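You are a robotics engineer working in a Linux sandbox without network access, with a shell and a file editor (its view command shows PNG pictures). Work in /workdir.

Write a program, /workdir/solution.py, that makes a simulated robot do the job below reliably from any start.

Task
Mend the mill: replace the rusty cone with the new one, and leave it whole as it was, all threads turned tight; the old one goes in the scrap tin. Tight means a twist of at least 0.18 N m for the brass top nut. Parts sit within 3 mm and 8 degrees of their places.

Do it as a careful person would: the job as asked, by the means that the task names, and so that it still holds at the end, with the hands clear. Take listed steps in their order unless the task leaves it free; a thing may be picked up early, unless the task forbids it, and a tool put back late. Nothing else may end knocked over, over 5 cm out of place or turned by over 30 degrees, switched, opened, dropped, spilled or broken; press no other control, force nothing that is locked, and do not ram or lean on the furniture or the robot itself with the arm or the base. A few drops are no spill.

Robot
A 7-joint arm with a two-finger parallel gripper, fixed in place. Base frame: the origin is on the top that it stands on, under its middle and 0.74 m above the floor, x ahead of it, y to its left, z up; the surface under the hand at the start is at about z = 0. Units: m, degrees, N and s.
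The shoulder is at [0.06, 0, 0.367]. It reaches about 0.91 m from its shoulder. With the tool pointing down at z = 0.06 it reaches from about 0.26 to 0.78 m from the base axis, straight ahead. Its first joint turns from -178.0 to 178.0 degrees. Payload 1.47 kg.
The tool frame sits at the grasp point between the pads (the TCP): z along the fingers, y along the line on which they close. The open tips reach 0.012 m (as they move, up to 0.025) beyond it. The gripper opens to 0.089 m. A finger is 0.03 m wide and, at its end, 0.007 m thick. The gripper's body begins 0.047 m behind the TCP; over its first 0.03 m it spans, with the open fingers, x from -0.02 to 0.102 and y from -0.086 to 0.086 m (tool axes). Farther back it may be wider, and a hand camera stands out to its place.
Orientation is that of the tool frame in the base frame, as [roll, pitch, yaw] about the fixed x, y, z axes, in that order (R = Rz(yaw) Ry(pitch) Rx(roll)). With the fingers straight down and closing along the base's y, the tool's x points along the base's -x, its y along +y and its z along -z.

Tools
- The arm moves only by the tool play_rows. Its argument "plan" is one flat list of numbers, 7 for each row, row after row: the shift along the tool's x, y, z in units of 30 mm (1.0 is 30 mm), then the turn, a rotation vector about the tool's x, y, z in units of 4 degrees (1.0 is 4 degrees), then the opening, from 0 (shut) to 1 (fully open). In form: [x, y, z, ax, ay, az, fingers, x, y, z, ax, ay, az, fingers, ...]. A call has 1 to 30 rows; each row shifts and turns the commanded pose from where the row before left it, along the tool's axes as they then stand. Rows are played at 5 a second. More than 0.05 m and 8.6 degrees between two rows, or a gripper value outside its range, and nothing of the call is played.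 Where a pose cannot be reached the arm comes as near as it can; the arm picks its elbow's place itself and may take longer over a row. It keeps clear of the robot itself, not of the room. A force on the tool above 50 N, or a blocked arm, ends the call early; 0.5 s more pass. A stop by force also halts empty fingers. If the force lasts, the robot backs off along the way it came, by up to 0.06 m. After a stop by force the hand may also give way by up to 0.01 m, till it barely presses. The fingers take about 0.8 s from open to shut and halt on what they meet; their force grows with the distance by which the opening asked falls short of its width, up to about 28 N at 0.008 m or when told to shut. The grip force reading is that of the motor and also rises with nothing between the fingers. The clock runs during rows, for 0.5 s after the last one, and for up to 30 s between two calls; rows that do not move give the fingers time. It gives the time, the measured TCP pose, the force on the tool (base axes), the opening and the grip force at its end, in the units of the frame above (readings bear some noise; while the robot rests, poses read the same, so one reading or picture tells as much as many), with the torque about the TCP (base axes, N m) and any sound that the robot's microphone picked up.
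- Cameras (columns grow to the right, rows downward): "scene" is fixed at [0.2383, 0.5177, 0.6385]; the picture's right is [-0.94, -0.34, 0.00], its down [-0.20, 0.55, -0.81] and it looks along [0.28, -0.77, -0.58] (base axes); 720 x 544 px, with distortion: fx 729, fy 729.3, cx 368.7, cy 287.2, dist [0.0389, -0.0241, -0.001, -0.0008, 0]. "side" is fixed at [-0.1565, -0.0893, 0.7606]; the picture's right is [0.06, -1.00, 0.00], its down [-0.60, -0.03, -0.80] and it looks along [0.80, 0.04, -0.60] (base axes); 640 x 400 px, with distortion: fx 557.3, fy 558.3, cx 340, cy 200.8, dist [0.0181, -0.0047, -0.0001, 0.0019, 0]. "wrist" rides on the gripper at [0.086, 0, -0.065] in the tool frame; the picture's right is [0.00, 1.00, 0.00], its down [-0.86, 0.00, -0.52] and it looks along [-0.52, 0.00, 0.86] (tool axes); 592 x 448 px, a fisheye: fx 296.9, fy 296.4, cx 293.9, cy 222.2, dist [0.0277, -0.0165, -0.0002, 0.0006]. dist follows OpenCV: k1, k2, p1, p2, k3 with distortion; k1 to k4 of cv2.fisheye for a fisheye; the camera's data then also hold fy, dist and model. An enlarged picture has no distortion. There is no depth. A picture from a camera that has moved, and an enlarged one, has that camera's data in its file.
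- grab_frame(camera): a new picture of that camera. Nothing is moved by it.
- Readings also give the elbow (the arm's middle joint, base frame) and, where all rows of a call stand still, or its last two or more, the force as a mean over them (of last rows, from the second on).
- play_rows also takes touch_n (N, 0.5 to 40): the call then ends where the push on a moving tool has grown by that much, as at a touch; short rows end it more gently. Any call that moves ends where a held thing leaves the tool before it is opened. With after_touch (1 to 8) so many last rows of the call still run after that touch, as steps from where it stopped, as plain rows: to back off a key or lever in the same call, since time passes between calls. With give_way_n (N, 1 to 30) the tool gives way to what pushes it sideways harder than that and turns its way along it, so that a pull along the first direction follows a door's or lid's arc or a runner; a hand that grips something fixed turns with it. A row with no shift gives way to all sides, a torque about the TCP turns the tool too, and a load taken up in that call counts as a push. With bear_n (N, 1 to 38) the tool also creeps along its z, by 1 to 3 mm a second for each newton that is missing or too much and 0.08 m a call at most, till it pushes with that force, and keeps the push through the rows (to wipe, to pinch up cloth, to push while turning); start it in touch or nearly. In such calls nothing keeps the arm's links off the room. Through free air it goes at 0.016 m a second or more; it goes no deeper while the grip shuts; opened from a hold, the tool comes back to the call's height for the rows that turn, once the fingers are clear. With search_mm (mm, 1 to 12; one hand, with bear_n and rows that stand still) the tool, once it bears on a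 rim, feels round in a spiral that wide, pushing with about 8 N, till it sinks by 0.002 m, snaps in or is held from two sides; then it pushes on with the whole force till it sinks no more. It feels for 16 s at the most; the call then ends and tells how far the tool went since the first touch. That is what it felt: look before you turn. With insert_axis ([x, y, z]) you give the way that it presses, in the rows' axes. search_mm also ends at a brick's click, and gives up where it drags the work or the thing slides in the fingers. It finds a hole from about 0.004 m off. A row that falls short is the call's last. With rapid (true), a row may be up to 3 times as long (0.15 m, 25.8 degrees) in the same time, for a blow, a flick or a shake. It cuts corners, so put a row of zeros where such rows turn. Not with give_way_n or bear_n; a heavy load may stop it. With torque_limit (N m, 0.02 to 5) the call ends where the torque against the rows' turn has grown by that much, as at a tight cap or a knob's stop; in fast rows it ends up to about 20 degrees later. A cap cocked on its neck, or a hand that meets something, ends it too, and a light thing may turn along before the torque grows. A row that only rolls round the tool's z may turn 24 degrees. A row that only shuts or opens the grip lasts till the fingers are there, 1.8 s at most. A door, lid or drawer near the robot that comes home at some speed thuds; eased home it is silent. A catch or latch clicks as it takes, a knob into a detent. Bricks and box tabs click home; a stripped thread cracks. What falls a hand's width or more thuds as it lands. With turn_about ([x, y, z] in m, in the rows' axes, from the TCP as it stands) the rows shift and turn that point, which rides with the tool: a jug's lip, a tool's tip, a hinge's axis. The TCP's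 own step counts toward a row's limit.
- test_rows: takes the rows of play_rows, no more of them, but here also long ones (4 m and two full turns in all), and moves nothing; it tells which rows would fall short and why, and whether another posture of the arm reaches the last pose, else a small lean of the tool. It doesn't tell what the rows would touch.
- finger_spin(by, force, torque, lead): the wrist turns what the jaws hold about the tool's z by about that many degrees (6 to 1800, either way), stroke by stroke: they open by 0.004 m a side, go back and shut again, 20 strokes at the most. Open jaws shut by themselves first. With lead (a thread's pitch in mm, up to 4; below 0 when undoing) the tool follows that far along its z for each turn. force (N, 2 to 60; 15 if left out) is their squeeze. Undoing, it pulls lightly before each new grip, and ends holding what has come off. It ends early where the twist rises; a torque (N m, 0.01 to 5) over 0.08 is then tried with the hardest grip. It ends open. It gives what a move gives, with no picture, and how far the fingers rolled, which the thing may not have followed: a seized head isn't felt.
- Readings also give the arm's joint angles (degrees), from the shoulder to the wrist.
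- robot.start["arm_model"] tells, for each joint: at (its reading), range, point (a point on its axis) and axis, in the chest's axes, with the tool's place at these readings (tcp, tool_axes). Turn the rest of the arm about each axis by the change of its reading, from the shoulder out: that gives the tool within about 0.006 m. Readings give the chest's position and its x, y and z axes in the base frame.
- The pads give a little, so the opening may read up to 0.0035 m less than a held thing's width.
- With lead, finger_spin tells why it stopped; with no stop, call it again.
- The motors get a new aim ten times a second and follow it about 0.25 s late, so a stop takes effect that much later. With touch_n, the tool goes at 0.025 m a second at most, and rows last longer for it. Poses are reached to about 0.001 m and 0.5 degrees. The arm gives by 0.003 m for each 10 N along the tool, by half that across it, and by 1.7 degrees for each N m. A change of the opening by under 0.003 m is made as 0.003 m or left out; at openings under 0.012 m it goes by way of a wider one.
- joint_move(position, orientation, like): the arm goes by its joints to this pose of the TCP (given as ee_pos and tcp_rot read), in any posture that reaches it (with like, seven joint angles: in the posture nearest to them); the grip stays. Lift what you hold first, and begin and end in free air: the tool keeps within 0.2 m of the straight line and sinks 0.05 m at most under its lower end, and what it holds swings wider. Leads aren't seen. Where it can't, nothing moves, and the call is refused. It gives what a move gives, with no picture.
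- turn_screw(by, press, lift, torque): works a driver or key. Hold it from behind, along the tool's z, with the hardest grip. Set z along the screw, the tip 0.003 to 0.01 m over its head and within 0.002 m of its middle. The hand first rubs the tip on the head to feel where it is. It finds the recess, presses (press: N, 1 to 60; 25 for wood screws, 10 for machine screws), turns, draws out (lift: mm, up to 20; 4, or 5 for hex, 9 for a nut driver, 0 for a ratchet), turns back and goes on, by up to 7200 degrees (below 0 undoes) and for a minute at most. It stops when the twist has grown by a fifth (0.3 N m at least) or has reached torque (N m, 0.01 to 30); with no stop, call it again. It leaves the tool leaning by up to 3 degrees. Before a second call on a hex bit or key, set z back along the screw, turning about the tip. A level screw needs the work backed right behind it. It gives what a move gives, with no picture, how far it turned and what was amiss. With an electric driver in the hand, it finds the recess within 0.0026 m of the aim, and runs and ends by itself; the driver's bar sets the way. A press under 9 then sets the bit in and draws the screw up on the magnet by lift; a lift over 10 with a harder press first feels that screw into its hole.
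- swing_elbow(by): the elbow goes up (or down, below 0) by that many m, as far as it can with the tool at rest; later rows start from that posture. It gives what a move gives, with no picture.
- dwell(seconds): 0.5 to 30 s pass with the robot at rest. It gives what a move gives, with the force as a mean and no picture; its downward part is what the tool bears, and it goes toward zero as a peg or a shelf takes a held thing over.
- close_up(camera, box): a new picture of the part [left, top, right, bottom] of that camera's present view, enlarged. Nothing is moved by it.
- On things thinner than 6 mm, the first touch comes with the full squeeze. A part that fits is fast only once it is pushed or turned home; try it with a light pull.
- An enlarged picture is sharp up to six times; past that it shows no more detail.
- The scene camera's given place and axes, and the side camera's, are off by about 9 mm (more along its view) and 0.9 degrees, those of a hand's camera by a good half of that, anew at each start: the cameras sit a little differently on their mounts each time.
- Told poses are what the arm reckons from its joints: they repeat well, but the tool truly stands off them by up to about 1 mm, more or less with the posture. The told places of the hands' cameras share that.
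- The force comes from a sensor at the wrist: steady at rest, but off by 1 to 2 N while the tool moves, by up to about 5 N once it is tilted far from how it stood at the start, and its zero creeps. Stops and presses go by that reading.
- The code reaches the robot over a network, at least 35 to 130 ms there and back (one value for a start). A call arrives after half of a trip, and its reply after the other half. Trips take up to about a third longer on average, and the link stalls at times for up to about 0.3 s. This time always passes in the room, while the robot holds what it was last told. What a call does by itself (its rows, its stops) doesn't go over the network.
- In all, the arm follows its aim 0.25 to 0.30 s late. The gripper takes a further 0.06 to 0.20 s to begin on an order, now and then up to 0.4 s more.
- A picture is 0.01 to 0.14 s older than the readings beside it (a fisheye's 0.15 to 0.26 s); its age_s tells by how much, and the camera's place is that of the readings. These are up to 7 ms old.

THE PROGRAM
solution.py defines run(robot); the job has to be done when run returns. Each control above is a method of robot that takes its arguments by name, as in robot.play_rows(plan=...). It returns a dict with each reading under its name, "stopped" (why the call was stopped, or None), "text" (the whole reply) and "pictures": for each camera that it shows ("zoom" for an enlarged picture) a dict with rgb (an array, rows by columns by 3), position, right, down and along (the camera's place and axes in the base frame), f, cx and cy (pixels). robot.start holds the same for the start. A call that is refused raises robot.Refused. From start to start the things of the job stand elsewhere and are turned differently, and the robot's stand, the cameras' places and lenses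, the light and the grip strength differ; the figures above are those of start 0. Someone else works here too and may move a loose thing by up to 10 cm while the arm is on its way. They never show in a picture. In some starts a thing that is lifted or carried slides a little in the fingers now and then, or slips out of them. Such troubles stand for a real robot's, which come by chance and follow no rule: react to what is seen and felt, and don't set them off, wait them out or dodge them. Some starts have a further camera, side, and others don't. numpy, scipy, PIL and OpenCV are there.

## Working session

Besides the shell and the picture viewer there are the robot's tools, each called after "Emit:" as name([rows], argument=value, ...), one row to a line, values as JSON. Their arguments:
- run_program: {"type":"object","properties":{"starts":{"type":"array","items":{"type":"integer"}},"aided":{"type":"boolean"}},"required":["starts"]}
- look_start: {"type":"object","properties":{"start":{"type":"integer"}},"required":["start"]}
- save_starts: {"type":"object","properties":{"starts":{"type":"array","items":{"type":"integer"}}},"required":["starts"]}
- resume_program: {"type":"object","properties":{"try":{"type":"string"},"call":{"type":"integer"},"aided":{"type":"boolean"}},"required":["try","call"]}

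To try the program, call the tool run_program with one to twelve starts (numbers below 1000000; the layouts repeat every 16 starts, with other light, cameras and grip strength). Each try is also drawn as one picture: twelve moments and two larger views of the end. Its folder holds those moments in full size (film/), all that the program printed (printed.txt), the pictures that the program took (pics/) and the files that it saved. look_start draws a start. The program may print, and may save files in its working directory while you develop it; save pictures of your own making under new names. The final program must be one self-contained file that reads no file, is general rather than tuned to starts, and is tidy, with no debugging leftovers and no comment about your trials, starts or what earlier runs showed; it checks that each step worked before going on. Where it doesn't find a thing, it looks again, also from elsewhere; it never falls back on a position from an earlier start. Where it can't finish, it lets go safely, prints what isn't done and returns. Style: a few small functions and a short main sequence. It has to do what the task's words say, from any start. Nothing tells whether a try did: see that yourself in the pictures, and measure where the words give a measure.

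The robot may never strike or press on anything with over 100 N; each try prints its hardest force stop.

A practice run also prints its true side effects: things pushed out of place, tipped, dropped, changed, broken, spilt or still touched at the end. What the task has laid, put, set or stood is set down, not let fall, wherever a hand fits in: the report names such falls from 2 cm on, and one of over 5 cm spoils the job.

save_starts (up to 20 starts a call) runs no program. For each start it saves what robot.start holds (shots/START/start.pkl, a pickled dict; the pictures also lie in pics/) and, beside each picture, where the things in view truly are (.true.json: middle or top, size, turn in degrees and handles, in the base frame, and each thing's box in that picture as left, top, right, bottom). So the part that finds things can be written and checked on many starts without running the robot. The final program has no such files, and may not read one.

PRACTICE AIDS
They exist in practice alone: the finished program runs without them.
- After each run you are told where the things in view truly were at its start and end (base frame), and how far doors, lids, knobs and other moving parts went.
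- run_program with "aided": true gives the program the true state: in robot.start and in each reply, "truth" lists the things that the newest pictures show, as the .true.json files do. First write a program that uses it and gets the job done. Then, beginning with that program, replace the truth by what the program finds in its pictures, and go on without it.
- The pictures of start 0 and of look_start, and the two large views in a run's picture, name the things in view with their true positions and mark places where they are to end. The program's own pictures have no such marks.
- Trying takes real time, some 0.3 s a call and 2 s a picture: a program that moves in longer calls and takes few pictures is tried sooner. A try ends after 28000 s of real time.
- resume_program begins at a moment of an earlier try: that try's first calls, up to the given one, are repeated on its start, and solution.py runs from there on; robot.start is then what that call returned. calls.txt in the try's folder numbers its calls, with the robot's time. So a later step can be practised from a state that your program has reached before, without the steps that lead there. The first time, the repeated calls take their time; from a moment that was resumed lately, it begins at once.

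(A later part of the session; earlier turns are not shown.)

Emit:
run_program(starts=[3,2,0,1], aided=true)

```text
start 3: the program ran to its end; ended at 552 s after 204 calls; force stops 0; side effects: none; picture: runs/013_start3/film.png
truly, at the start (base frame, m): pimento mill middle [0.227, -0.411, 0.081], turned -101.0 degrees; new cone middle [0.152, -0.544, 0.026], turned 88.0 degrees; mill crank middle [0.221, -0.444, 0.155], turned -101.0 degrees; brass top nut middle [0.227, -0.411, 0.161], turned -101.0 degrees; rusty cone middle [0.227, -0.411, 0.112], turned -101.0 degrees; scrap tin top [0.319, -0.578, 0.004], turned -114.0 degrees; wooden pusher middle [0.165, -0.252, 0.035], turned -90.0 degrees; grater crank middle [0.308, -0.24, 0.016], turned 0.0 degrees; thumb nut middle [0.212, -0.186, 0.012], turned -90.0 degrees; grater drum middle [0.37, -0.158, 0.046], turned -90.0 degrees; crank grip middle [0.29, -0.15, 0.023], turned -90.0 degrees; thumb nut middle [0.15, -0.186, 0.012], turned -90.0 degrees; pimento mill leaflet middle [0.56, -0.437, 0.133], turned -94.0 degrees; scrap tin middle [0.319, -0.578, 0.011], turned -114.0 degrees
truly, at the end (base frame, m): pimento mill middle [0.227, -0.411, 0.081], turned -101.0 degrees; new cone middle [0.023, -0.354, 0.012], turned 164.0 degrees; mill crank middle [0.011, -0.581, 0.017], turned -19.0 degrees; brass top nut middle [0.044, -0.469, 0.011], turned 129.0 degrees; rusty cone middle [0.318, -0.578, 0.03], turned -167.0 degrees; scrap tin top [0.319, -0.578, 0.004], turned -114.0 degrees; scrap tin middle [0.319, -0.578, 0.011], turned -114.0 degrees; wooden pusher middle [0.165, -0.252, 0.035], turned -90.0 degrees; pimento mill leaflet middle [0.56, -0.437, 0.133], turned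 -94.0 degrees; grater crank middle [0.308, -0.24, 0.016], turned 0.0 degrees; thumb nut middle [0.212, -0.186, 0.012], turned -90.0 degrees; thumb nut middle [0.15, -0.186, 0.012], turned -90.0 degrees
Trouble: the part slipped out of the fingers
Trouble: the new cone does not stay put
Trouble: the fingers did not get the new cone
Trouble: the fingers cannot get at the new cone
Trouble: the fingers cannot get at the new cone

start 2: the program ran to its end; ended at 592 s after 152 calls; force stops 0; side effects: none; picture: runs/013_start2/film.png
truly, at the start (base frame, m): pimento mill middle [0.341, -0.596, 0.081], turned -136.0 degrees; new cone middle [0.289, -0.347, 0.026], turned 111.0 degrees; mill crank middle [0.318, -0.618, 0.155], turned -136.0 degrees; brass top nut middle [0.341, -0.596, 0.161], turned -136.0 degrees; rusty cone middle [0.341, -0.596, 0.112], turned -136.0 degrees; scrap tin top [0.1, -0.584, 0.004], turned -17.0 degrees; wooden pusher middle [0.165, -0.302, 0.035], turned -90.0 degrees; thumb nut middle [0.212, -0.236, 0.012], turned -90.0 degrees; crank grip middle [0.29, -0.2, 0.023], turned -90.0 degrees; grater drum middle [0.37, -0.208, 0.046], turned -90.0 degrees; grater crank middle [0.308, -0.29, 0.016], turned 0.0 degrees; thumb nut middle [0.15, -0.236, 0.012], turned -90.0 degrees; lock pin middle [0.179, -0.175, 0.009], turned -90.0 degrees; green grater base middle [0.32, -0.055, 0.023], turned -90.0 degrees
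truly, at the end (base frame, m): pimento mill middle [0.341, -0.595, 0.081], turned -136.0 degrees; new cone middle [0.342, -0.594, 0.112], turned -54.0 degrees; mill crank middle [0.318, -0.618, 0.155], turned -136.0 degrees; brass top nut middle [0.341, -0.595, 0.161], turned -80.0 degrees; rusty cone middle [0.099, -0.585, 0.03], turned 95.0 degrees; scrap tin top [0.1, -0.584, 0.004], turned -17.0 degrees; pimento mill leaflet middle [0.56, -0.479, 0.133], turned -95.0 degrees; scrap tin middle [0.1, -0.584, 0.011], turned -17.0 degrees; grater crank middle [0.308, -0.29, 0.016], turned 0.0 degrees; wooden pusher middle [0.165, -0.302, 0.035], turned -90.0 degrees; grater drum middle [0.37, -0.208, 0.046], turned -90.0 degrees; thumb nut middle [0.212, -0.236, 0.012], turned -90.0 degrees

start 0: the program ran to its end; ended at 806 s after 263 calls; force stops 0; side effects: none; picture: runs/013_start0/film.png
truly, at the start (base frame, m): pimento mill middle [0.551, -0.008, 0.081], turned -97.0 degrees; new cone middle [0.508, -0.229, 0.026], turned -17.0 degrees; mill crank middle [0.547, -0.041, 0.155], turned -97.0 degrees; brass top nut middle [0.551, -0.008, 0.161], turned -97.0 degrees; rusty cone middle [0.551, -0.008, 0.112], turned -97.0 degrees; scrap tin top [0.401, -0.154, 0.004], turned -44.0 degrees; wooden pusher middle [0.33, -0.026, 0.035], turned -45.0 degrees; thumb nut middle [0.317, 0.054, 0.012], turned -45.0 degrees; crank grip middle [0.346, 0.134, 0.023], turned -45.0 degrees; grater drum middle [0.409, 0.185, 0.046], turned -45.0 degrees; grater crank middle [0.423, 0.084, 0.016], turned 45.0 degrees; thumb nut middle [0.273, 0.01, 0.012], turned -45.0 degrees; lock pin middle [0.25, 0.073, 0.009], turned -45.0 degrees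; scrap tin middle [0.401, -0.154, 0.011], turned -44.0 degrees; green grater base middle [0.265, 0.258, 0.023], turned -45.0 degrees
truly, at the end (base frame, m): pimento mill middle [0.551, -0.008, 0.081], turned -96.0 degrees; new cone middle [0.552, -0.007, 0.112], turned 40.0 degrees; mill crank middle [0.583, -0.011, 0.155], turned -6.0 degrees; brass top nut middle [0.551, -0.008, 0.161], turned 120.0 degrees; rusty cone middle [0.401, -0.154, 0.03], turned 125.0 degrees; scrap tin top [0.401, -0.154, 0.004], turned -44.0 degrees; pimento mill leaflet middle [0.738, 0.111, 0.133], turned -47.0 degrees; grater crank middle [0.423, 0.084, 0.016], turned 45.0 degrees; wooden pusher middle [0.33, -0.026, 0.035], turned -45.0 degrees; grater drum middle [0.409, 0.185, 0.046], turned -45.0 degrees; scrap tin middle [0.401, -0.154, 0.011], turned -44.0 degrees; crank grip middle [0.346, 0.134, 0.023], turned -45.0 degrees; thumb nut middle [0.317, 0.054, 0.012], turned -45.0 degrees; thumb nut middle [0.273, 0.01, 0.012], turned -45.0 degrees; lock pin middle [0.25, 0.073, 0.009], turned -45.0 degrees
Trouble: the crank did not go down on its seat
Trouble: the mill does not stay put

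start 1: the program ran to its end; ended at 58 s after 46 calls; force stops 0; side effects: none; picture: runs/013_start1/film.png
truly, at the start (base frame, m): pimento mill middle [0.301, -0.66, 0.081], turned -132.0 degrees; new cone middle [0.255, -0.43, 0.026], turned 149.0 degrees; mill crank middle [0.28, -0.685, 0.155], turned -132.0 degrees; brass top nut middle [0.301, -0.66, 0.161], turned -132.0 degrees; rusty cone middle [0.301, -0.66, 0.112], turned -132.0 degrees; scrap tin top [0.132, -0.532, 0.004], turned -95.0 degrees; coconut grater leaflet middle [0.584, -0.07, 0.133], turned -90.0 degrees; grater drum middle [0.37, -0.258, 0.046], turned -90.0 degrees; green grater base middle [0.32, -0.105, 0.023], turned -90.0 degrees; crank grip middle [0.29, -0.25, 0.023], turned -90.0 degrees; grater crank middle [0.308, -0.34, 0.016], turned 0.0 degrees; thumb nut middle [0.212, -0.286, 0.012], turned -90.0 degrees; lock pin middle [0.178, -0.225, 0.009], turned -90.0 degrees
truly, at the end (base frame, m): pimento mill middle [0.301, -0.66, 0.081], turned -132.0 degrees; new cone middle [0.255, -0.43, 0.026], turned 149.0 degrees; mill crank middle [0.28, -0.685, 0.155], turned -132.0 degrees; brass top nut middle [0.301, -0.66, 0.161], turned -132.0 degrees; rusty cone middle [0.301, -0.66, 0.112], turned -132.0 degrees; scrap tin top [0.132, -0.532, 0.004], turned -95.0 degrees; pimento mill leaflet middle [0.549, -0.529, 0.133], turned -88.0 degrees; scrap tin middle [0.132, -0.532, 0.011], turned -95.0 degrees; wooden pusher middle [0.165, -0.352, 0.035], turned -90.0 degrees; grater crank middle [0.308, -0.34, 0.016], turned 0.0 degrees
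Trouble: the arm did not get where it was sent
Trouble: the arm did not get where it was sent
Trouble: the arm did not get where it was sent
Trouble: the arm did not get where it was sent
Trouble: the arm did not get where it was sent
```

```bash
cd /workdir && wc -l src/*.py && cat src/a_head.py src/b_shape.py src/c_models.py src/d_vision.py
```

```text
   71 src/a_head.py
   57 src/b_shape.py
   14 src/c_models.py
  127 src/d_vision.py
  109 src/e_arm.py
  226 src/f_find.py
  200 src/g_grasp.py
  176 src/h_job.py
  980 total
"""Mend the mill: take off nut, crank and rusty cone, fit the new cone, and put it together again."""
from collections import namedtuple
from dataclasses import dataclass
from itertools import product

import cv2
import numpy as np
from scipy import ndimage
from scipy.spatial.transform import Rotation

MM = 0.001
X, Y, Z = np.eye(3)
Pose = namedtuple("Pose", "p R")


class Trouble(Exception):
    """A step did not work out."""


def turn(axis, degrees):
    return Rotation.from_rotvec(np.radians(degrees) * np.asarray(axis)).as_matrix()


def chain(a, b):
    return Pose(a.p + a.R @ b.p, a.R @ b.R)


def inverse(pose):
    return Pose(-pose.p @ pose.R, pose.R.T)


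def placed(points, pose):
    return pose.p + points @ pose.R.T


def about(point, R, place=0 * Z):
    """The pose with axes R that has the shape's point at the place."""
    return Pose(place - R @ point, R)


def unit(v):
    return v / (np.linalg.norm(v, axis=-1, keepdims=True) + 1e-12)


def heading(v):
    return np.degrees(np.arctan2(v[1], v[0]))


def wrap(degrees):
    return (degrees + 180) % 360 - 180


def tilt(pose):
    return np.degrees(np.arccos(np.clip(pose.R[2, 2], -1, 1)))


def at(p, z):
    return np.array([p[0], p[1], z])


def apart(a, b):
    """The level distance between points."""
    return np.linalg.norm((a - b)[..., :2], axis=-1)


def fan(count):
    """Level unit vectors, evenly all round."""
    angle = np.arange(count) * 2 * np.pi / count
    return np.c_[np.cos(angle), np.sin(angle), 0 * angle]


# ---------------------------------------------------------------- shapes of the things

class Shape:
    """Turned solids (x of the axis, [(r, z), ...]) and boxes (low, high), all in mm."""

    def __init__(self, turned=(), boxes=(), step=1.0):
        self.boxes = np.reshape(boxes, (-1, 2, 3)) * MM
        self.sections, creases, skin = [], [], [np.zeros((0, 6))]
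        for x, profile in turned:
            profile = np.array(profile, float)
            section = cv2.fillPoly(np.zeros((900, 300), np.uint8), [np.int32(profile * 5)], 1)
            self.sections.append((x * MM, cv2.erode(section, np.ones((3, 3), np.uint8))))
            sides, rings = np.diff(profile, axis=0), []
            for (r, z), a, b in zip(profile[1:], unit(sides), unit(sides[1:])):
                if a @ b < 0.77:
                    out = fan(int(2 * np.pi * r / step))
                    creases.append(np.c_[x * X + r * out + z * Z, np.cross(Z, out)])
                else:
                    rings += [((r, z), unit(way)) for way in np.linspace(a, b, 6)[1:-1]]
            for start, side in zip(profile, sides):
                count = int(np.linalg.norm(side) / step) + 1
                rings += [(start + (k + 0.5) * side / count, unit(side)) for k in range(count)]
            skin += [np.c_[x * X + r * fan(90) + z * Z, dz * fan(90) - dr * Z] for (r, z), (dr, dz) in rings]
        for low, high in self.boxes / MM:
            for axis, way in enumerate(np.eye(3)):
                along = np.arange(0, (high - low)[axis], step)[:, None]
                for corner in np.ndindex(2, 2):
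                    start = np.where(np.insert(corner, axis, 0), high, low)
                    creases.append(np.c_[start + along * way, along * 0 + way])
        self.creases, self.skin = (np.vstack(a) * [MM, MM, MM, 1, 1, 1] for a in (creases, skin))
        lids = [np.mgrid[low[0]:high[0]:0.006, low[1]:high[1]:0.006, high[2]:1].reshape(3, -1).T for low, high in self.boxes]
        self.points = np.vstack([self.creases[::2, :3], self.skin[::7, :3], *lids])
        self.middle = (self.points.min(0) + self.points.max(0)) / 2
        self.radius = np.linalg.norm(self.points - self.middle, axis=1).max()

    def holds(self, p):
        """Which of the points (in the shape's own axes) lie inside it."""
        inside = np.zeros(p.shape[:-1], bool)
        for x, section in self.sections:
            r, z = np.hypot(p[..., 0] - x, p[..., 1]) * 5000, p[..., 2] * 5000
            inside |= (z > 0) & (section[np.clip(z, 0, 899).astype(int), np.minimum(r, 299).astype(int)] > 0)
        for low, high in self.boxes:
            inside |= np.all((p > low + 0.2 * MM) & (p < high - 0.2 * MM), -1)
        return inside

    def edges(self, pose, eye, most=1500):
        """Points on the edges that show from the eye, and the normals across them."""
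        eye = (eye - pose.p) @ pose.R
        rim = self.skin[abs(np.sum(unit(eye - self.skin[:, :3]) * self.skin[:, 3:], 1)) < 0.035]
        p = np.vstack([self.creases[:, :3], rim[:, :3]])
        ray = unit(eye - p)
        normal = np.vstack([unit(np.cross(ray[:len(self.creases)], self.creases[:, 3:])), rim[:, 3:]])
        p, ray, normal = (a[np.random.default_rng(0).permutation(len(p))[:most]] for a in (p, ray, normal))
        seen = ~self.holds(p[:, None] + ray[:, None] * np.linspace(1, 10, 32)[:, None] ** 2 * MM).any(1)
        return placed(p[seen], pose), normal[seen] @ pose.R.T


NUT_SECTION = [(0, 13), (4, 13), (4, 0), (13, 0), (13, 11.7), (11.8, 12), (10, 17), (4, 20.9), (0, 21.2)]
HOPPER = [(0, 80), (20, 80), (46, 108), (46, 110), (42, 110), (18, 86), (0, 86)]
CASE = [((-60, -60, 0), (60, 60, 8)), ((-48, -48, 8), (48, 48, 75)), ((-52.7, -52.7, 75), (52.7, 52.7, 80))]
NUT = Shape([(0, NUT_SECTION)])
CONE = Shape([(0, [(4.5, 26), (4.5, 0), (15.3, 0), (11, 19.5), (9, 21.5), (9, 52), (5.5, 52), (4.5, 51), (4.5, 26)])])
CRANK = Shape([(0, [(4.5, 6), (4.5, 0), (12, 0), (12, 13), (5.5, 13), (4.5, 12), (4.5, 6)]),
               (66, [(0, 7), (7, 7), (11.8, 19), (11.6, 27.5), (7, 34), (0, 34)])],
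              [((10, -7, 1), (74, 7, 7))])
MILL = Shape([(0, HOPPER), (0, [(0, 86), (4, 86), (4, 160), (3, 161), (0, 161)])], CASE, step=2)
CAPPED_MILL = Shape([(0, HOPPER), (0, np.add(NUT_SECTION, (0, 151)))], CASE, step=2)
TIN = Shape(boxes=[((-40, -50, 0), (40, -47, 22)), ((-40, 47, 0), (40, 50, 22)),
                   ((-50, -40, 0), (-47, 40, 22)), ((47, -40, 0), (50, 40, 22))], step=2)


# ---------------------------------------------------------------- finding shapes in pictures

class View:
    """A picture of the hand's camera. mount: shift and turn of the camera off its told place, in the tool's axes."""

    def __init__(self, picture, hand, mount):
        self.picture, self.hand, self.mount = picture, hand, mount
        self.tone, self.blurred = np.log(picture["rgb"].astype(np.float32) + 30), {}

    @property
    def eye(self):
        return self.picture["position"] + self.hand.R @ self.mount[:3]

    def pixels(self, points):
        cam = self.picture
        axes = Rotation.from_rotvec(self.hand.R @ self.mount[3:]).apply([cam["right"], cam["down"], cam["along"]])
        x, y, z = np.moveaxis((points - self.eye) @ axes.T, -1, 0)
        if cam.get("model") == "fisheye":
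            r = np.hypot(x, y) + 1e-9
            angle = np.arctan2(r, z)
            scale = angle * np.polyval([*cam["dist"][::-1], 1], np.minimum(angle, 1.4) ** 2) / r
        else:
            scale = 1 / np.maximum(z, 1e-3)
        return np.float32(np.stack([cam["f"] * x * scale + cam["cx"], cam.get("fy", cam["f"]) * y * scale + cam["cy"]], -1))

    def sample(self, points, pitch):
        """The picture's tone at a sheet of points that lie pitch apart; NaN outside the picture."""
        blur = max(0.6, round(0.5 * pitch * self.picture["f"] / np.linalg.norm(points.mean((0, 1)) - self.eye), 1))
        if blur not in self.blurred:
            self.blurred[blur] = cv2.GaussianBlur(self.tone, (0, 0), blur)
        return cv2.remap(self.blurred[blur], self.pixels(points), None, cv2.INTER_LINEAR, borderValue=(np.nan,) * 3)


def sheet(centre, half, pitch):
    """A level square of points round the centre, indexed by x and y."""
    line = np.arange(-round(half / pitch), round(half / pitch) + 1) * pitch
    return centre + line[:, None, None] * X + line[None, :, None] * Y


def grain(view, grid, pitch):
    """How the edges run on a level sheet: doubled angles of the gradient, as complex numbers up to 1."""
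    tone = view.sample(grid, pitch)
    gx, gy = (np.nan_to_num(cv2.Sobel(tone, -1, 1 - k, k)) / 8 for k in (1, 0))
    xx, yy, xy = (np.einsum("ijk,ijk->ij", a, b) for a, b in ((gx, gx), (gy, gy), (gx, gy)))
    return (xx - yy + 2j * xy) / (xx + yy + 3 * 0.02 ** 2)


def search(shape, poses, views, centre, half, pitch):
    """Slide each pose, given from the centre, over a level square; gives (score, pose), the best first."""
    size, layers, found = 2 * round(half / pitch) + 1, {}, []
    margin = int((shape.radius + max(apart(placed(shape.middle, pose), 0 * Z) for pose in poses)) / pitch) + 3
    places = sheet(centre, half, pitch)
    for pose in poses:
        total = np.zeros((size, size), np.float32)
        for view in views:
            points, normals = shape.edges(Pose(centre + pose.p, pose.R), view.eye, most=400)
            levels = np.round(points[:, 2] / (2 * pitch))
            ray = view.eye - points
            points = points + ray * ((levels * 2 * pitch - points[:, 2]) / ray[:, 2])[:, None]
            cells = np.clip(np.round((points - centre)[:, :2] / pitch), -margin, margin).astype(int) + margin
            turns = np.exp(-2j * np.arctan2(normals[:, 1], normals[:, 0])) / len(points) / len(views)
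            for level, (i, j), way in zip(levels.tolist(), cells.tolist(), turns.tolist()):
                if (view, level) not in layers:
                    grid = sheet(at(centre, level * 2 * pitch), (size // 2 + margin) * pitch, pitch)
                    layers[view, level] = grain(view, grid, pitch)
                total += (layers[view, level][i:i + size, j:j + size] * way).real
        peaks = total == ndimage.maximum_filter(total, int(0.03 / pitch))
        found += [(total[peaks][k], Pose(places[peaks][k] + pose.p, pose.R)) for k in np.argsort(-total[peaks])[:3]]
    return sorted(found, key=lambda one: -one[0])


def offsets(shape, pose, view, reach):
    """For each edge point of the shape, how far along its normal the picture's edge lies, and how clear it is."""
    points, normals = shape.edges(pose, view.eye)
    steps = np.linspace(-reach, reach, 17)
    tone = view.sample(points[:, None] + normals[:, None] * steps[:, None], reach / 4)
    slope = np.sqrt(np.mean((tone[:, 2:] - tone[:, :-2]) ** 2, -1))
    shown = np.isfinite(slope).all(1)
    points, normals, slope = points[shown], normals[shown], slope[shown]
    peak = (slope[:, 1:-1] >= slope[:, :-2]) & (slope[:, 1:-1] >= slope[:, 2:])
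    merit = peak * np.sqrt(slope[:, 1:-1]) * np.exp(-(steps[2:-2] / reach) ** 2 * 2)
    k, row = merit.argmax(1), np.arange(len(points))
    a, b, c = slope[row, k], slope[row, k + 1], slope[row, k + 2]
    offset = steps[k + 2] + np.clip((c - a) / (4 * b - 2 * a - 2 * c + 1e-9), -0.5, 0.5) * reach / 8
    return points, normals, offset, peak[row, k] * b ** 2 / (b ** 2 + 0.03 ** 2)


def fit(shape, pose, views, spread, reach=1.5 * MM, pivot=Pose(0 * Z, np.eye(3))):
    """Move the pose, and with twelve spreads the camera's mount too, till the shape's edges lie on the pictures'.

    spread: by how much each shift (m) and turn (rad) may be off. pivot: the point in the shape that
    it turns about, and the axes of the spread.
    """
    stiffness = np.maximum(np.pad(spread, (0, 12 - len(spread))), 1e-7) ** -2.0
    total, axes = np.zeros(12), pivot.R
    for width in reach * np.array([1, 1, 0.7, 0.5, 0.5]):
        centre, found = placed(pivot.p, pose), []
        for view in views:
            points, normals, offset, clear = offsets(shape, pose, view, width)
            found.append(np.c_[normals @ axes, np.cross(points - centre, normals) @ axes, -normals @ view.hand.R,
                               np.cross(normals, points - view.eye) @ view.hand.R, offset, clear])
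        rows, (offset, clear) = np.vstack(found)[:, :12], np.vstack(found)[:, 12:].T
        step = np.zeros(12)
        for _ in range(5):
            weighted = rows.T * clear * width ** 2 / (width ** 2 + 4 * (offset - rows @ step) ** 2) ** 2
            step = np.linalg.solve(weighted @ rows + np.diag(stiffness), weighted @ offset - stiffness * total)
        total += step
        R = Rotation.from_rotvec(axes @ step[3:6]).as_matrix() @ pose.R
        pose = Pose(centre + axes @ step[:3] - R @ pivot.p, R)
        views[0].mount += step[6:]
    return pose


def likeness(shape, pose, view):
    """How well the picture's edges run along the shape's: 0 by chance, 1 at best."""
    points, normals = shape.edges(pose, view.eye)
    ways = np.stack([normals, np.cross(normals, unit(view.eye - points))], 1) * 0.5 * MM
    slopes = (view.sample(points[:, None] + ways, 0.6 * MM) - view.sample(points[:, None] - ways, 0.6 * MM)) ** 2
    across, along = slopes[np.isfinite(slopes).all((1, 2))].mean(-1).T
    return np.sum((across - along) / (across + along + 0.02 ** 2)) / max(len(across), 0.7 * len(points))


def tints(view, points, pitch=MM):
    """The colours at a sheet of points, whatever their brightness: log of red to green and of green to blue."""
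    return -np.diff(np.nan_to_num(view.sample(points, pitch)))
```

```bash
cd /workdir && cat src/e_arm.py src/f_find.py
```

```text
# ---------------------------------------------------------------- the arm

TRAVEL = 0.25  # the tool's height at which a held part passes over everything
WIDEST = 0.089


def down(yaw, lean=0.0):
    """Tool axes with the fingers down and the camera looking along yaw; a lean below 0 raises the camera."""
    return turn(Z, yaw) @ turn(Y, -lean) @ np.diag([-1.0, 1, -1])


def yaw_of(hand):
    return heading(hand.R[:, 1]) - 90


def twist(p, yaw):
    """About how far the last joint stands from the middle of its range, with the tool so placed."""
    return abs(wrap(yaw - heading(p) - 180))


class Arm:
    def __init__(self, robot):
        self.robot, self.reply, self.mount = robot, robot.start, np.zeros(6)
        self.aim, self.opening = self.pose, WIDEST
        self.lens = self.look()

    @property
    def pose(self):
        angles = Rotation.from_euler("xyz", self.reply["tcp_rot"], degrees=True)
        return Pose(np.array(self.reply["ee_pos"]), angles.as_matrix())

    @property
    def gripping(self):
        return self.reply["grasp_force"] > 5 and self.reply["grip_width"] > 0.008

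    def call(self, control, **args):
        """Run a control of the robot; gives why it stopped, if it did."""
        self.reply = getattr(self.robot, control)(**args)
        stopped = self.reply["stopped"] or ""
        if stopped or control in ("finger_spin", "joint_move") or "bear_n" in args:
            self.aim = self.pose
        if "left the tool" in stopped:
            raise Trouble("the part slipped out of the fingers")
        return stopped

    def move(self, *poses, rest=1, **args):
        """Go straight through the poses; gives whether a touch that was asked for ended the move."""
        rows, fingers = [], self.opening / WIDEST
        for goal in poses:
            shift, swing = chain(inverse(self.aim), goal)
            swing = Rotation.from_matrix(swing).as_rotvec(degrees=True)
            count = int(max(np.linalg.norm(shift) / 0.035, np.linalg.norm(swing) / 8)) + 1
            rows += [[*shift @ turn(swing, k / count) / count / 0.03, *swing / count / 4, fingers] for k in range(count)]
            self.aim = goal
        rows += [[0] * 6 + [fingers]] * rest
        for first in range(0, len(rows), 30):
            stopped = self.call("play_rows", plan=np.ravel(rows[first:first + 30]).tolist(), **args)
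            if stopped and args:
                return True
            if stopped:
                raise Trouble(f"the arm was stopped: {stopped}")
        miss = chain(inverse(self.aim), self.pose)
        if np.linalg.norm(miss.p) > 0.006 or np.trace(miss.R) < 2.995:
            self.aim = self.pose
            raise Trouble("the arm did not get where it was sent")
        return False

    def shift(self, by, **args):
        return self.move(Pose(self.aim.p + by, self.aim.R), **args)

    def grip(self, opening):
        self.opening = opening
        self.move(rest=2)

    def settle(self, goal):
        """Go to the pose and make up for the error in landing there."""
        self.move(goal)
        for _ in range(2):
            if apart(goal.p, self.pose.p) > 0.8 * MM:
                self.shift(0.6 * (goal.p - self.pose.p))

    def travel(self, goal):
        """Up, across and down to the pose, turning the way that the last joint has room for."""
        start, yaw = self.aim, yaw_of(self.aim)
        high = at(start.p, max(start.p[2], TRAVEL)), at(goal.p, max(goal.p[2], TRAVEL))
        joint = self.reply["joint angles"][6] + wrap(heading(goal.p) - heading(start.p))
        by = joint - wrap(joint + yaw - yaw_of(goal))
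        across = [Pose(high[0] + (high[1] - high[0]) * share, down(yaw + by * share)) for share in (0, 1 / 3, 2 / 3, 1)]
        self.move(Pose(high[0], start.R), *across, Pose(high[1], goal.R))
        if goal.p[2] < TRAVEL:
            self.move(goal)

    def go(self, goal):
        """Straight to a pose that is close by, else over the top."""
        near = apart(goal.p, self.aim.p) < 0.02 and np.trace(goal.R.T @ self.aim.R) > 2.8
        self.move(goal) if near else self.travel(goal)

    def look(self, point=None, radius=None):
        """A new picture of the hand's camera, enlarged round the point if there is one."""
        if point is None:
            return View(self.robot.grab_frame(camera="wrist")["pictures"]["wrist"], self.pose, self.mount)
        point = placed(point, chain(self.lens.hand, inverse(self.pose)))
        size = np.array(self.lens.tone.shape[1::-1])
        half = np.clip(radius * self.lens.picture["f"] / np.linalg.norm(point - self.lens.eye), 49, 200)
        centre = np.clip(self.lens.pixels(point), half, size - half)
        reply = self.robot.close_up(camera="wrist", box=[int(v) for v in (*centre - half, *centre + half)])
        return View(reply["pictures"]["zoom"], self.pose, self.mount)


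# ---------------------------------------------------------------- the things on the bench

FLAT = [0.01, 0.01, 0, 0, 0, 0.1]
SHAFT_TIP, TIN_FLOOR = 0.161, 0.004
MAP_PITCH = 0.004
MAP = sheet(0 * Z, 0.9, MAP_PITCH)


@dataclass(eq=False)
class Thing:
    name: str
    shape: Shape
    mark: tuple  # x, y, z and radius (mm) of a ring on which it shows its tint
    tint: tuple
    period: int = 1  # the turn after which it looks the same
    grips: tuple = ()  # (point, width) in mm, the best first
    rests: tuple = ()  # (axis, degrees): the ways in which it may lie after a fall
    seat: float = 0.0  # its height on the shaft
    pose: Pose = None

    @property
    def middle(self):
        return placed(self.shape.middle, self.pose)


class Bench:
    """What is known of the work."""

    def __init__(self, robot):
        self.arm = Arm(robot)
        cone = dict(grips=[((0, 0, 40), 18)], rests=[(Y, 97), (Y, 180)], seat=0.086)
        self.mill = Thing("mill", CAPPED_MILL, (0, 0, 103, 34), (0.05, 0.05), 90)
        self.tin = Thing("scrap tin", TIN, (0, 0, 4, 32), (0.05, 0.1), 90)
        self.old = Thing("rusty cone", CONE, (0, 0, 25, 4), (0.55, 0.33), **cone)
        self.new = Thing("new cone", CONE, (0, 0, 25, 4), (0.2, 0.22), **cone)
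        self.crank = Thing("crank", CRANK, (66, 0, 22, 6), (0.75, 0.1), 360, [((0, 0, 6.5), 24), ((66, 0, 23), 24)],
                           [(X, 90), (X, -90), (Y, -163)], 0.138)
        self.nut = Thing("top nut", NUT, (0, 0, 10, 7), (0.25, 0.8), 1, [((0, 0, 7), 26)], [(Y, 90), (Y, 135), (Y, 180)], 0.151)
        self.things = [self.mill, self.tin, self.new, self.old, self.crank, self.nut]
        self.stack = [self.old, self.crank, self.nut]  # the parts on the shaft, from below
        self.held = self.in_hand = self.pinch = None  # the part in the fingers, its pose in the tool, the point gripped
        self.crank_turn = None  # how the crank stood on the mill
        self.tight = False
        self.frames, self.room = [], None

    def loose(self):
        """The things that stand or lie by themselves at a known place."""
        return [thing for thing in self.things if thing.pose and thing is not self.held and thing not in self.stack]

    def missing(self):
        return [thing for thing in self.things if not thing.pose and thing not in self.stack]


def recognised(thing, pose, views, least=0.33):
    mark = placed((thing.mark[:3] + thing.mark[3] * fan(16)) * MM, pose)
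    tint = np.median([tints(view, mark[None]) for view in views], axis=(0, 1, 2))
    return np.mean([likeness(thing.shape, pose, view) for view in views]) > least and np.linalg.norm(tint - thing.tint) < 0.35


def within(thing, p, half):
    """Whether the point is over the square round the thing's middle."""
    return thing.pose is not None and abs(placed(p, inverse(thing.pose))[:2]).max() < half


def measure(bench, thing, guess, least=0.33):
    """Enlarge the guessed place and fit the thing there; None if it isn't there."""
    shape, pitch = thing.shape, np.clip(thing.shape.radius / 40, MM, 2 * MM)
    middle = placed(shape.middle, guess)
    view = bench.arm.look(middle, min(shape.radius, 0.07) + 0.018)
    poses = [about(shape.middle, turn(Z, yaw) @ guess.R) for yaw in (0, -4, 4, -8, 8)]
    pose = fit(shape, search(shape, poses, [view], middle, 0.018, pitch)[0][1], [view], FLAT, 1.5 * pitch)
    return pose if recognised(thing, pose, [view], least) else None


def resting_poses(thing, fallen):
    poses = []
    for axis, degrees in [(Z, 0), *(thing.rests if fallen else ())]:
        for yaw in range(0, 360 if degrees % 180 else thing.period, 10):
            p, R = about(thing.shape.middle, turn(Z, yaw) @ turn(axis, degrees))
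            poses.append(Pose(at(p, -(thing.shape.points @ R[2]).min()), R))
    return poses


def spot(bench, thing, frame):
    """Look for the thing on the table in a whole picture, and examine the likeliest places."""
    begun = bench.room is not None
    pitch, poses = np.clip(thing.shape.radius / 20, 1.5 * MM, 4 * MM), resting_poses(thing, begun)
    tiles = sheet(at(frame.hand.p, 0), 0.2, 0.2).reshape(-1, 3)
    found = [one for tile in tiles for one in search(thing.shape, poses, [frame], tile, 0.1, pitch)]
    taken, looks = [other.middle for other in bench.loose() if other is not bench.tin], 0
    for score, guess in sorted(found, key=lambda one: -one[0]):
        middle = placed(thing.shape.middle, guess)
        in_tin = within(bench.tin, middle, 0.045)
        if score < 0.4 or looks == 5:
            break
        if any(apart(middle, p) < 0.015 for p in taken) or within(bench.mill, middle, 0.055) \
                or begun and thing.grips and not in_tin and room_at(bench, middle) < -0.025:
            continue
        taken, looks = [*taken, middle], looks + 1
        if pose := measure(bench, thing, Pose(guess.p + in_tin * TIN_FLOOR * Z, guess.R), least=0.45):
            return pose
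    return None


def rummage(bench, part):
    """Look for a fallen part on the mill: back on the shaft, or lying any way in the hopper."""
    arm, views = bench.arm, []
    see_mill(bench)
    if pose := see_on_shaft(bench, part, least=0.45):
        bench.stack.append(part)
        return pose
    axis, mark = bench.mill.pose.p, np.array(part.mark[:3]) * MM
    for by in 60, 170, 280:
        arm.travel(Pose(at(axis, TRAVEL), down(heading(axis) + by)))
        views.append(arm.look(at(axis, 0.115), 0.085))
    if part.shape is CONE:
        centres, half = [at(axis, z) for z in np.arange(0.094, 0.135, 0.005)], 0.05
    else:
        space = np.array([sheet(at(axis, z), 0.09, 2 * MM) for z in np.arange(0.085, 0.18, 2 * MM)])
        off = [[np.linalg.norm(tints(view, level) - part.tint, axis=-1) for level in space] for view in views]
        match = ndimage.gaussian_filter(np.sum(np.array(off) < 0.27, 0, float), 3)
        centres, half = [space.reshape(-1, 3)[match.argmax()]], 4 * MM
    poses = [about(mark, turn(Z, yaw) @ turn(Y, lean) @ turn(Z, roll)) for lean in range(0, 181, 15)
             for yaw in np.linspace(0, 360, int(24 * np.sin(np.radians(lean))) + 1, endpoint=False)
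             for roll in range(0, part.period, 12)]
    found = [one for centre in centres for one in search(part.shape, poses, views, centre, half, 2 * MM)[:12]]
    poses = [pose for _, pose in sorted(found, key=lambda one: -one[0])[:12]]
    for reach in 4 * MM, 1.5 * MM:
        poses = [fit(part.shape, pose, views, [0.005] * 3 + [0.2] * 3, reach) for pose in poses]
    pose = max(poses, key=lambda pose: sum(likeness(part.shape, pose, view) for view in views))
    return pose if recognised(part, pose, views, 0.3) else None


def survey(bench):
    """Find all things whose places are not known: from where the hand is, on the mill, then from all round."""
    arm, here = bench.arm, at(bench.arm.pose.p, 0.36)
    ring = sorted(0.5 * fan(12)[np.arange(-4, 5)] + 0.36 * Z, key=lambda p: apart(p, here))
    for count, (p, by) in enumerate([(here, 60), (here, 240), *product(ring, [60])]):
        if not bench.missing():
            return
        arm.travel(Pose(p, down(heading(p) + by)))
        bench.frames.append(arm.look())
        for thing in bench.missing():
            thing.pose = spot(bench, thing, bench.frames[-1])
        if count == 1 and bench.room is not None and bench.mill.pose:
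            for part in (thing for thing in bench.missing() if thing.grips):
                part.pose = rummage(bench, part)
    if bench.missing():
        raise Trouble(f"the {bench.missing()[0].name} is nowhere to be seen")


def locate(bench, thing, hand_for):
    """Look at the thing till two looks agree. hand_for gives the tool's pose to look from."""
    for _ in range(6):
        if not thing.pose:
            survey(bench)
        before = thing.middle
        bench.arm.go(hand_for())
        thing.pose = measure(bench, thing, thing.pose)
        if thing.pose and apart(thing.middle, before) < 3 * MM:
            return
    raise Trouble(f"the {thing.name} does not stay put")


def see_mill(bench, yaw=None):
    """Measure the mill from above; from a little aside while a held part is in the way."""
    def hand_for():
        p = at(bench.mill.pose.p, TRAVEL)
        R = down(heading(p) + 150 if yaw is None else yaw)
        return Pose(p - (0.07 * R[:, 1] * np.sign(R[:, 1] @ p) if bench.held else 0), R)
    bench.mill.shape = CAPPED_MILL if bench.nut in bench.stack else MILL
    locate(bench, bench.mill, hand_for)


def see_on_shaft(bench, part, least=0.3):
    """Measure how high on the shaft the part is, and how a crank is turned and sags; None if it isn't there."""
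    axis, free = bench.mill.pose.p, part is bench.crank
    view, hub = bench.arm.look(at(axis, 0.135), 0.075), Pose(6.5 * MM * Z, np.eye(3))
    poses = [about(hub.p, turn(Z, yaw) @ turn(Y, sag), hub.p + (part.seat + rise * MM) * Z)
             for rise, yaw, sag in product(range(0, 13, 2), range(0, part.period, 5), (0, 7) if free else (0,))]
    pose = search(part.shape, poses, [view], axis, 0, MM)[0][1]
    pose = fit(part.shape, pose, [view], [MM / 10, MM / 10, 3 * MM, *[0.1 * free] * 3], pivot=hub)
    return pose if likeness(part.shape, pose, view) > least else None


def calibrate(bench):
    """Learn how the camera sits on the hand, by viewing the mill from all round."""
    arm, mill, views, poses = bench.arm, bench.mill, [], []
    for by, height in (60, 0.33), (150, 0.24), (240, 0.27):
        arm.travel(Pose(at(mill.pose.p, height), down(heading(mill.pose.p) + by)))
        bench.frames.append(arm.look())
        views.append(arm.look(at(mill.pose.p, 0.11), 0.075))
        guesses = [Pose(z * MM * Z, mill.pose.R) for z in range(-16, 17, 4)]
        pose = search(mill.shape, guesses, views[-1:], mill.pose.p, 0.03, 1.5 * MM)[0][1]
        poses.append(fit(mill.shape, pose, views[-1:], [0.01, 0.01, 0.01, 0, 0, 0.1], 3 * MM))
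    rows = np.vstack([np.c_[X, Y, -view.hand.R] for view in views])
    x, y, *arm.mount[:3] = np.linalg.lstsq(rows, np.concatenate([pose.p for pose in poses]), rcond=None)[0]
    mill.pose = Pose(np.array([x, y, 0]), poses[-1].R)
    for reach in 3 * MM, 1.5 * MM:
        mill.pose = fit(mill.shape, mill.pose, views, FLAT + [0.005] * 3 + [0.01] * 3, reach)
    crank = all(recognised(mill, mill.pose, [view], 0.45) for view in views) and see_on_shaft(bench, bench.crank)
    if not crank:
        arm.mount[:], mill.pose = 0, None
        raise Trouble("the mill was not seen clearly")
    bench.crank_turn = heading(crank.R[:, 0]) - heading(mill.pose.R[:, 0])


def map_table(bench):
    """For each place, how far bare table reaches all round it; below 0 where something else is."""
    tones = [frame.sample(MAP, MAP_PITCH / 2) for frame in bench.frames]
    by_things = np.any([abs(apart(MAP, thing.pose.p) - 0.09) < 0.02 for thing in (bench.tin, bench.new)], axis=0)
    wood = np.nanmedian(np.diff([tone[by_things] for tone in tones]), axis=(0, 1))
    room = np.zeros(MAP.shape[:2])
    for tone in tones:
        steep = np.linalg.norm(np.gradient(tone, axis=(0, 1)), axis=0).max(-1)
        bare = (np.linalg.norm(np.diff(tone) - wood, axis=-1) < 0.2) & (steep < 0.13)
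        room = np.maximum(room, ndimage.distance_transform_edt(bare))
    table = ndimage.distance_transform_edt(room < 6) <= 6
    return np.where(table, room, -ndimage.distance_transform_edt(~table)) * MAP_PITCH


def room_at(bench, points):
    cells = np.clip(np.round((points - MAP[0, 0])[..., :2] / MAP_PITCH).astype(int), 0, len(MAP) - 1)
    return bench.room[cells[..., 0], cells[..., 1]]
```

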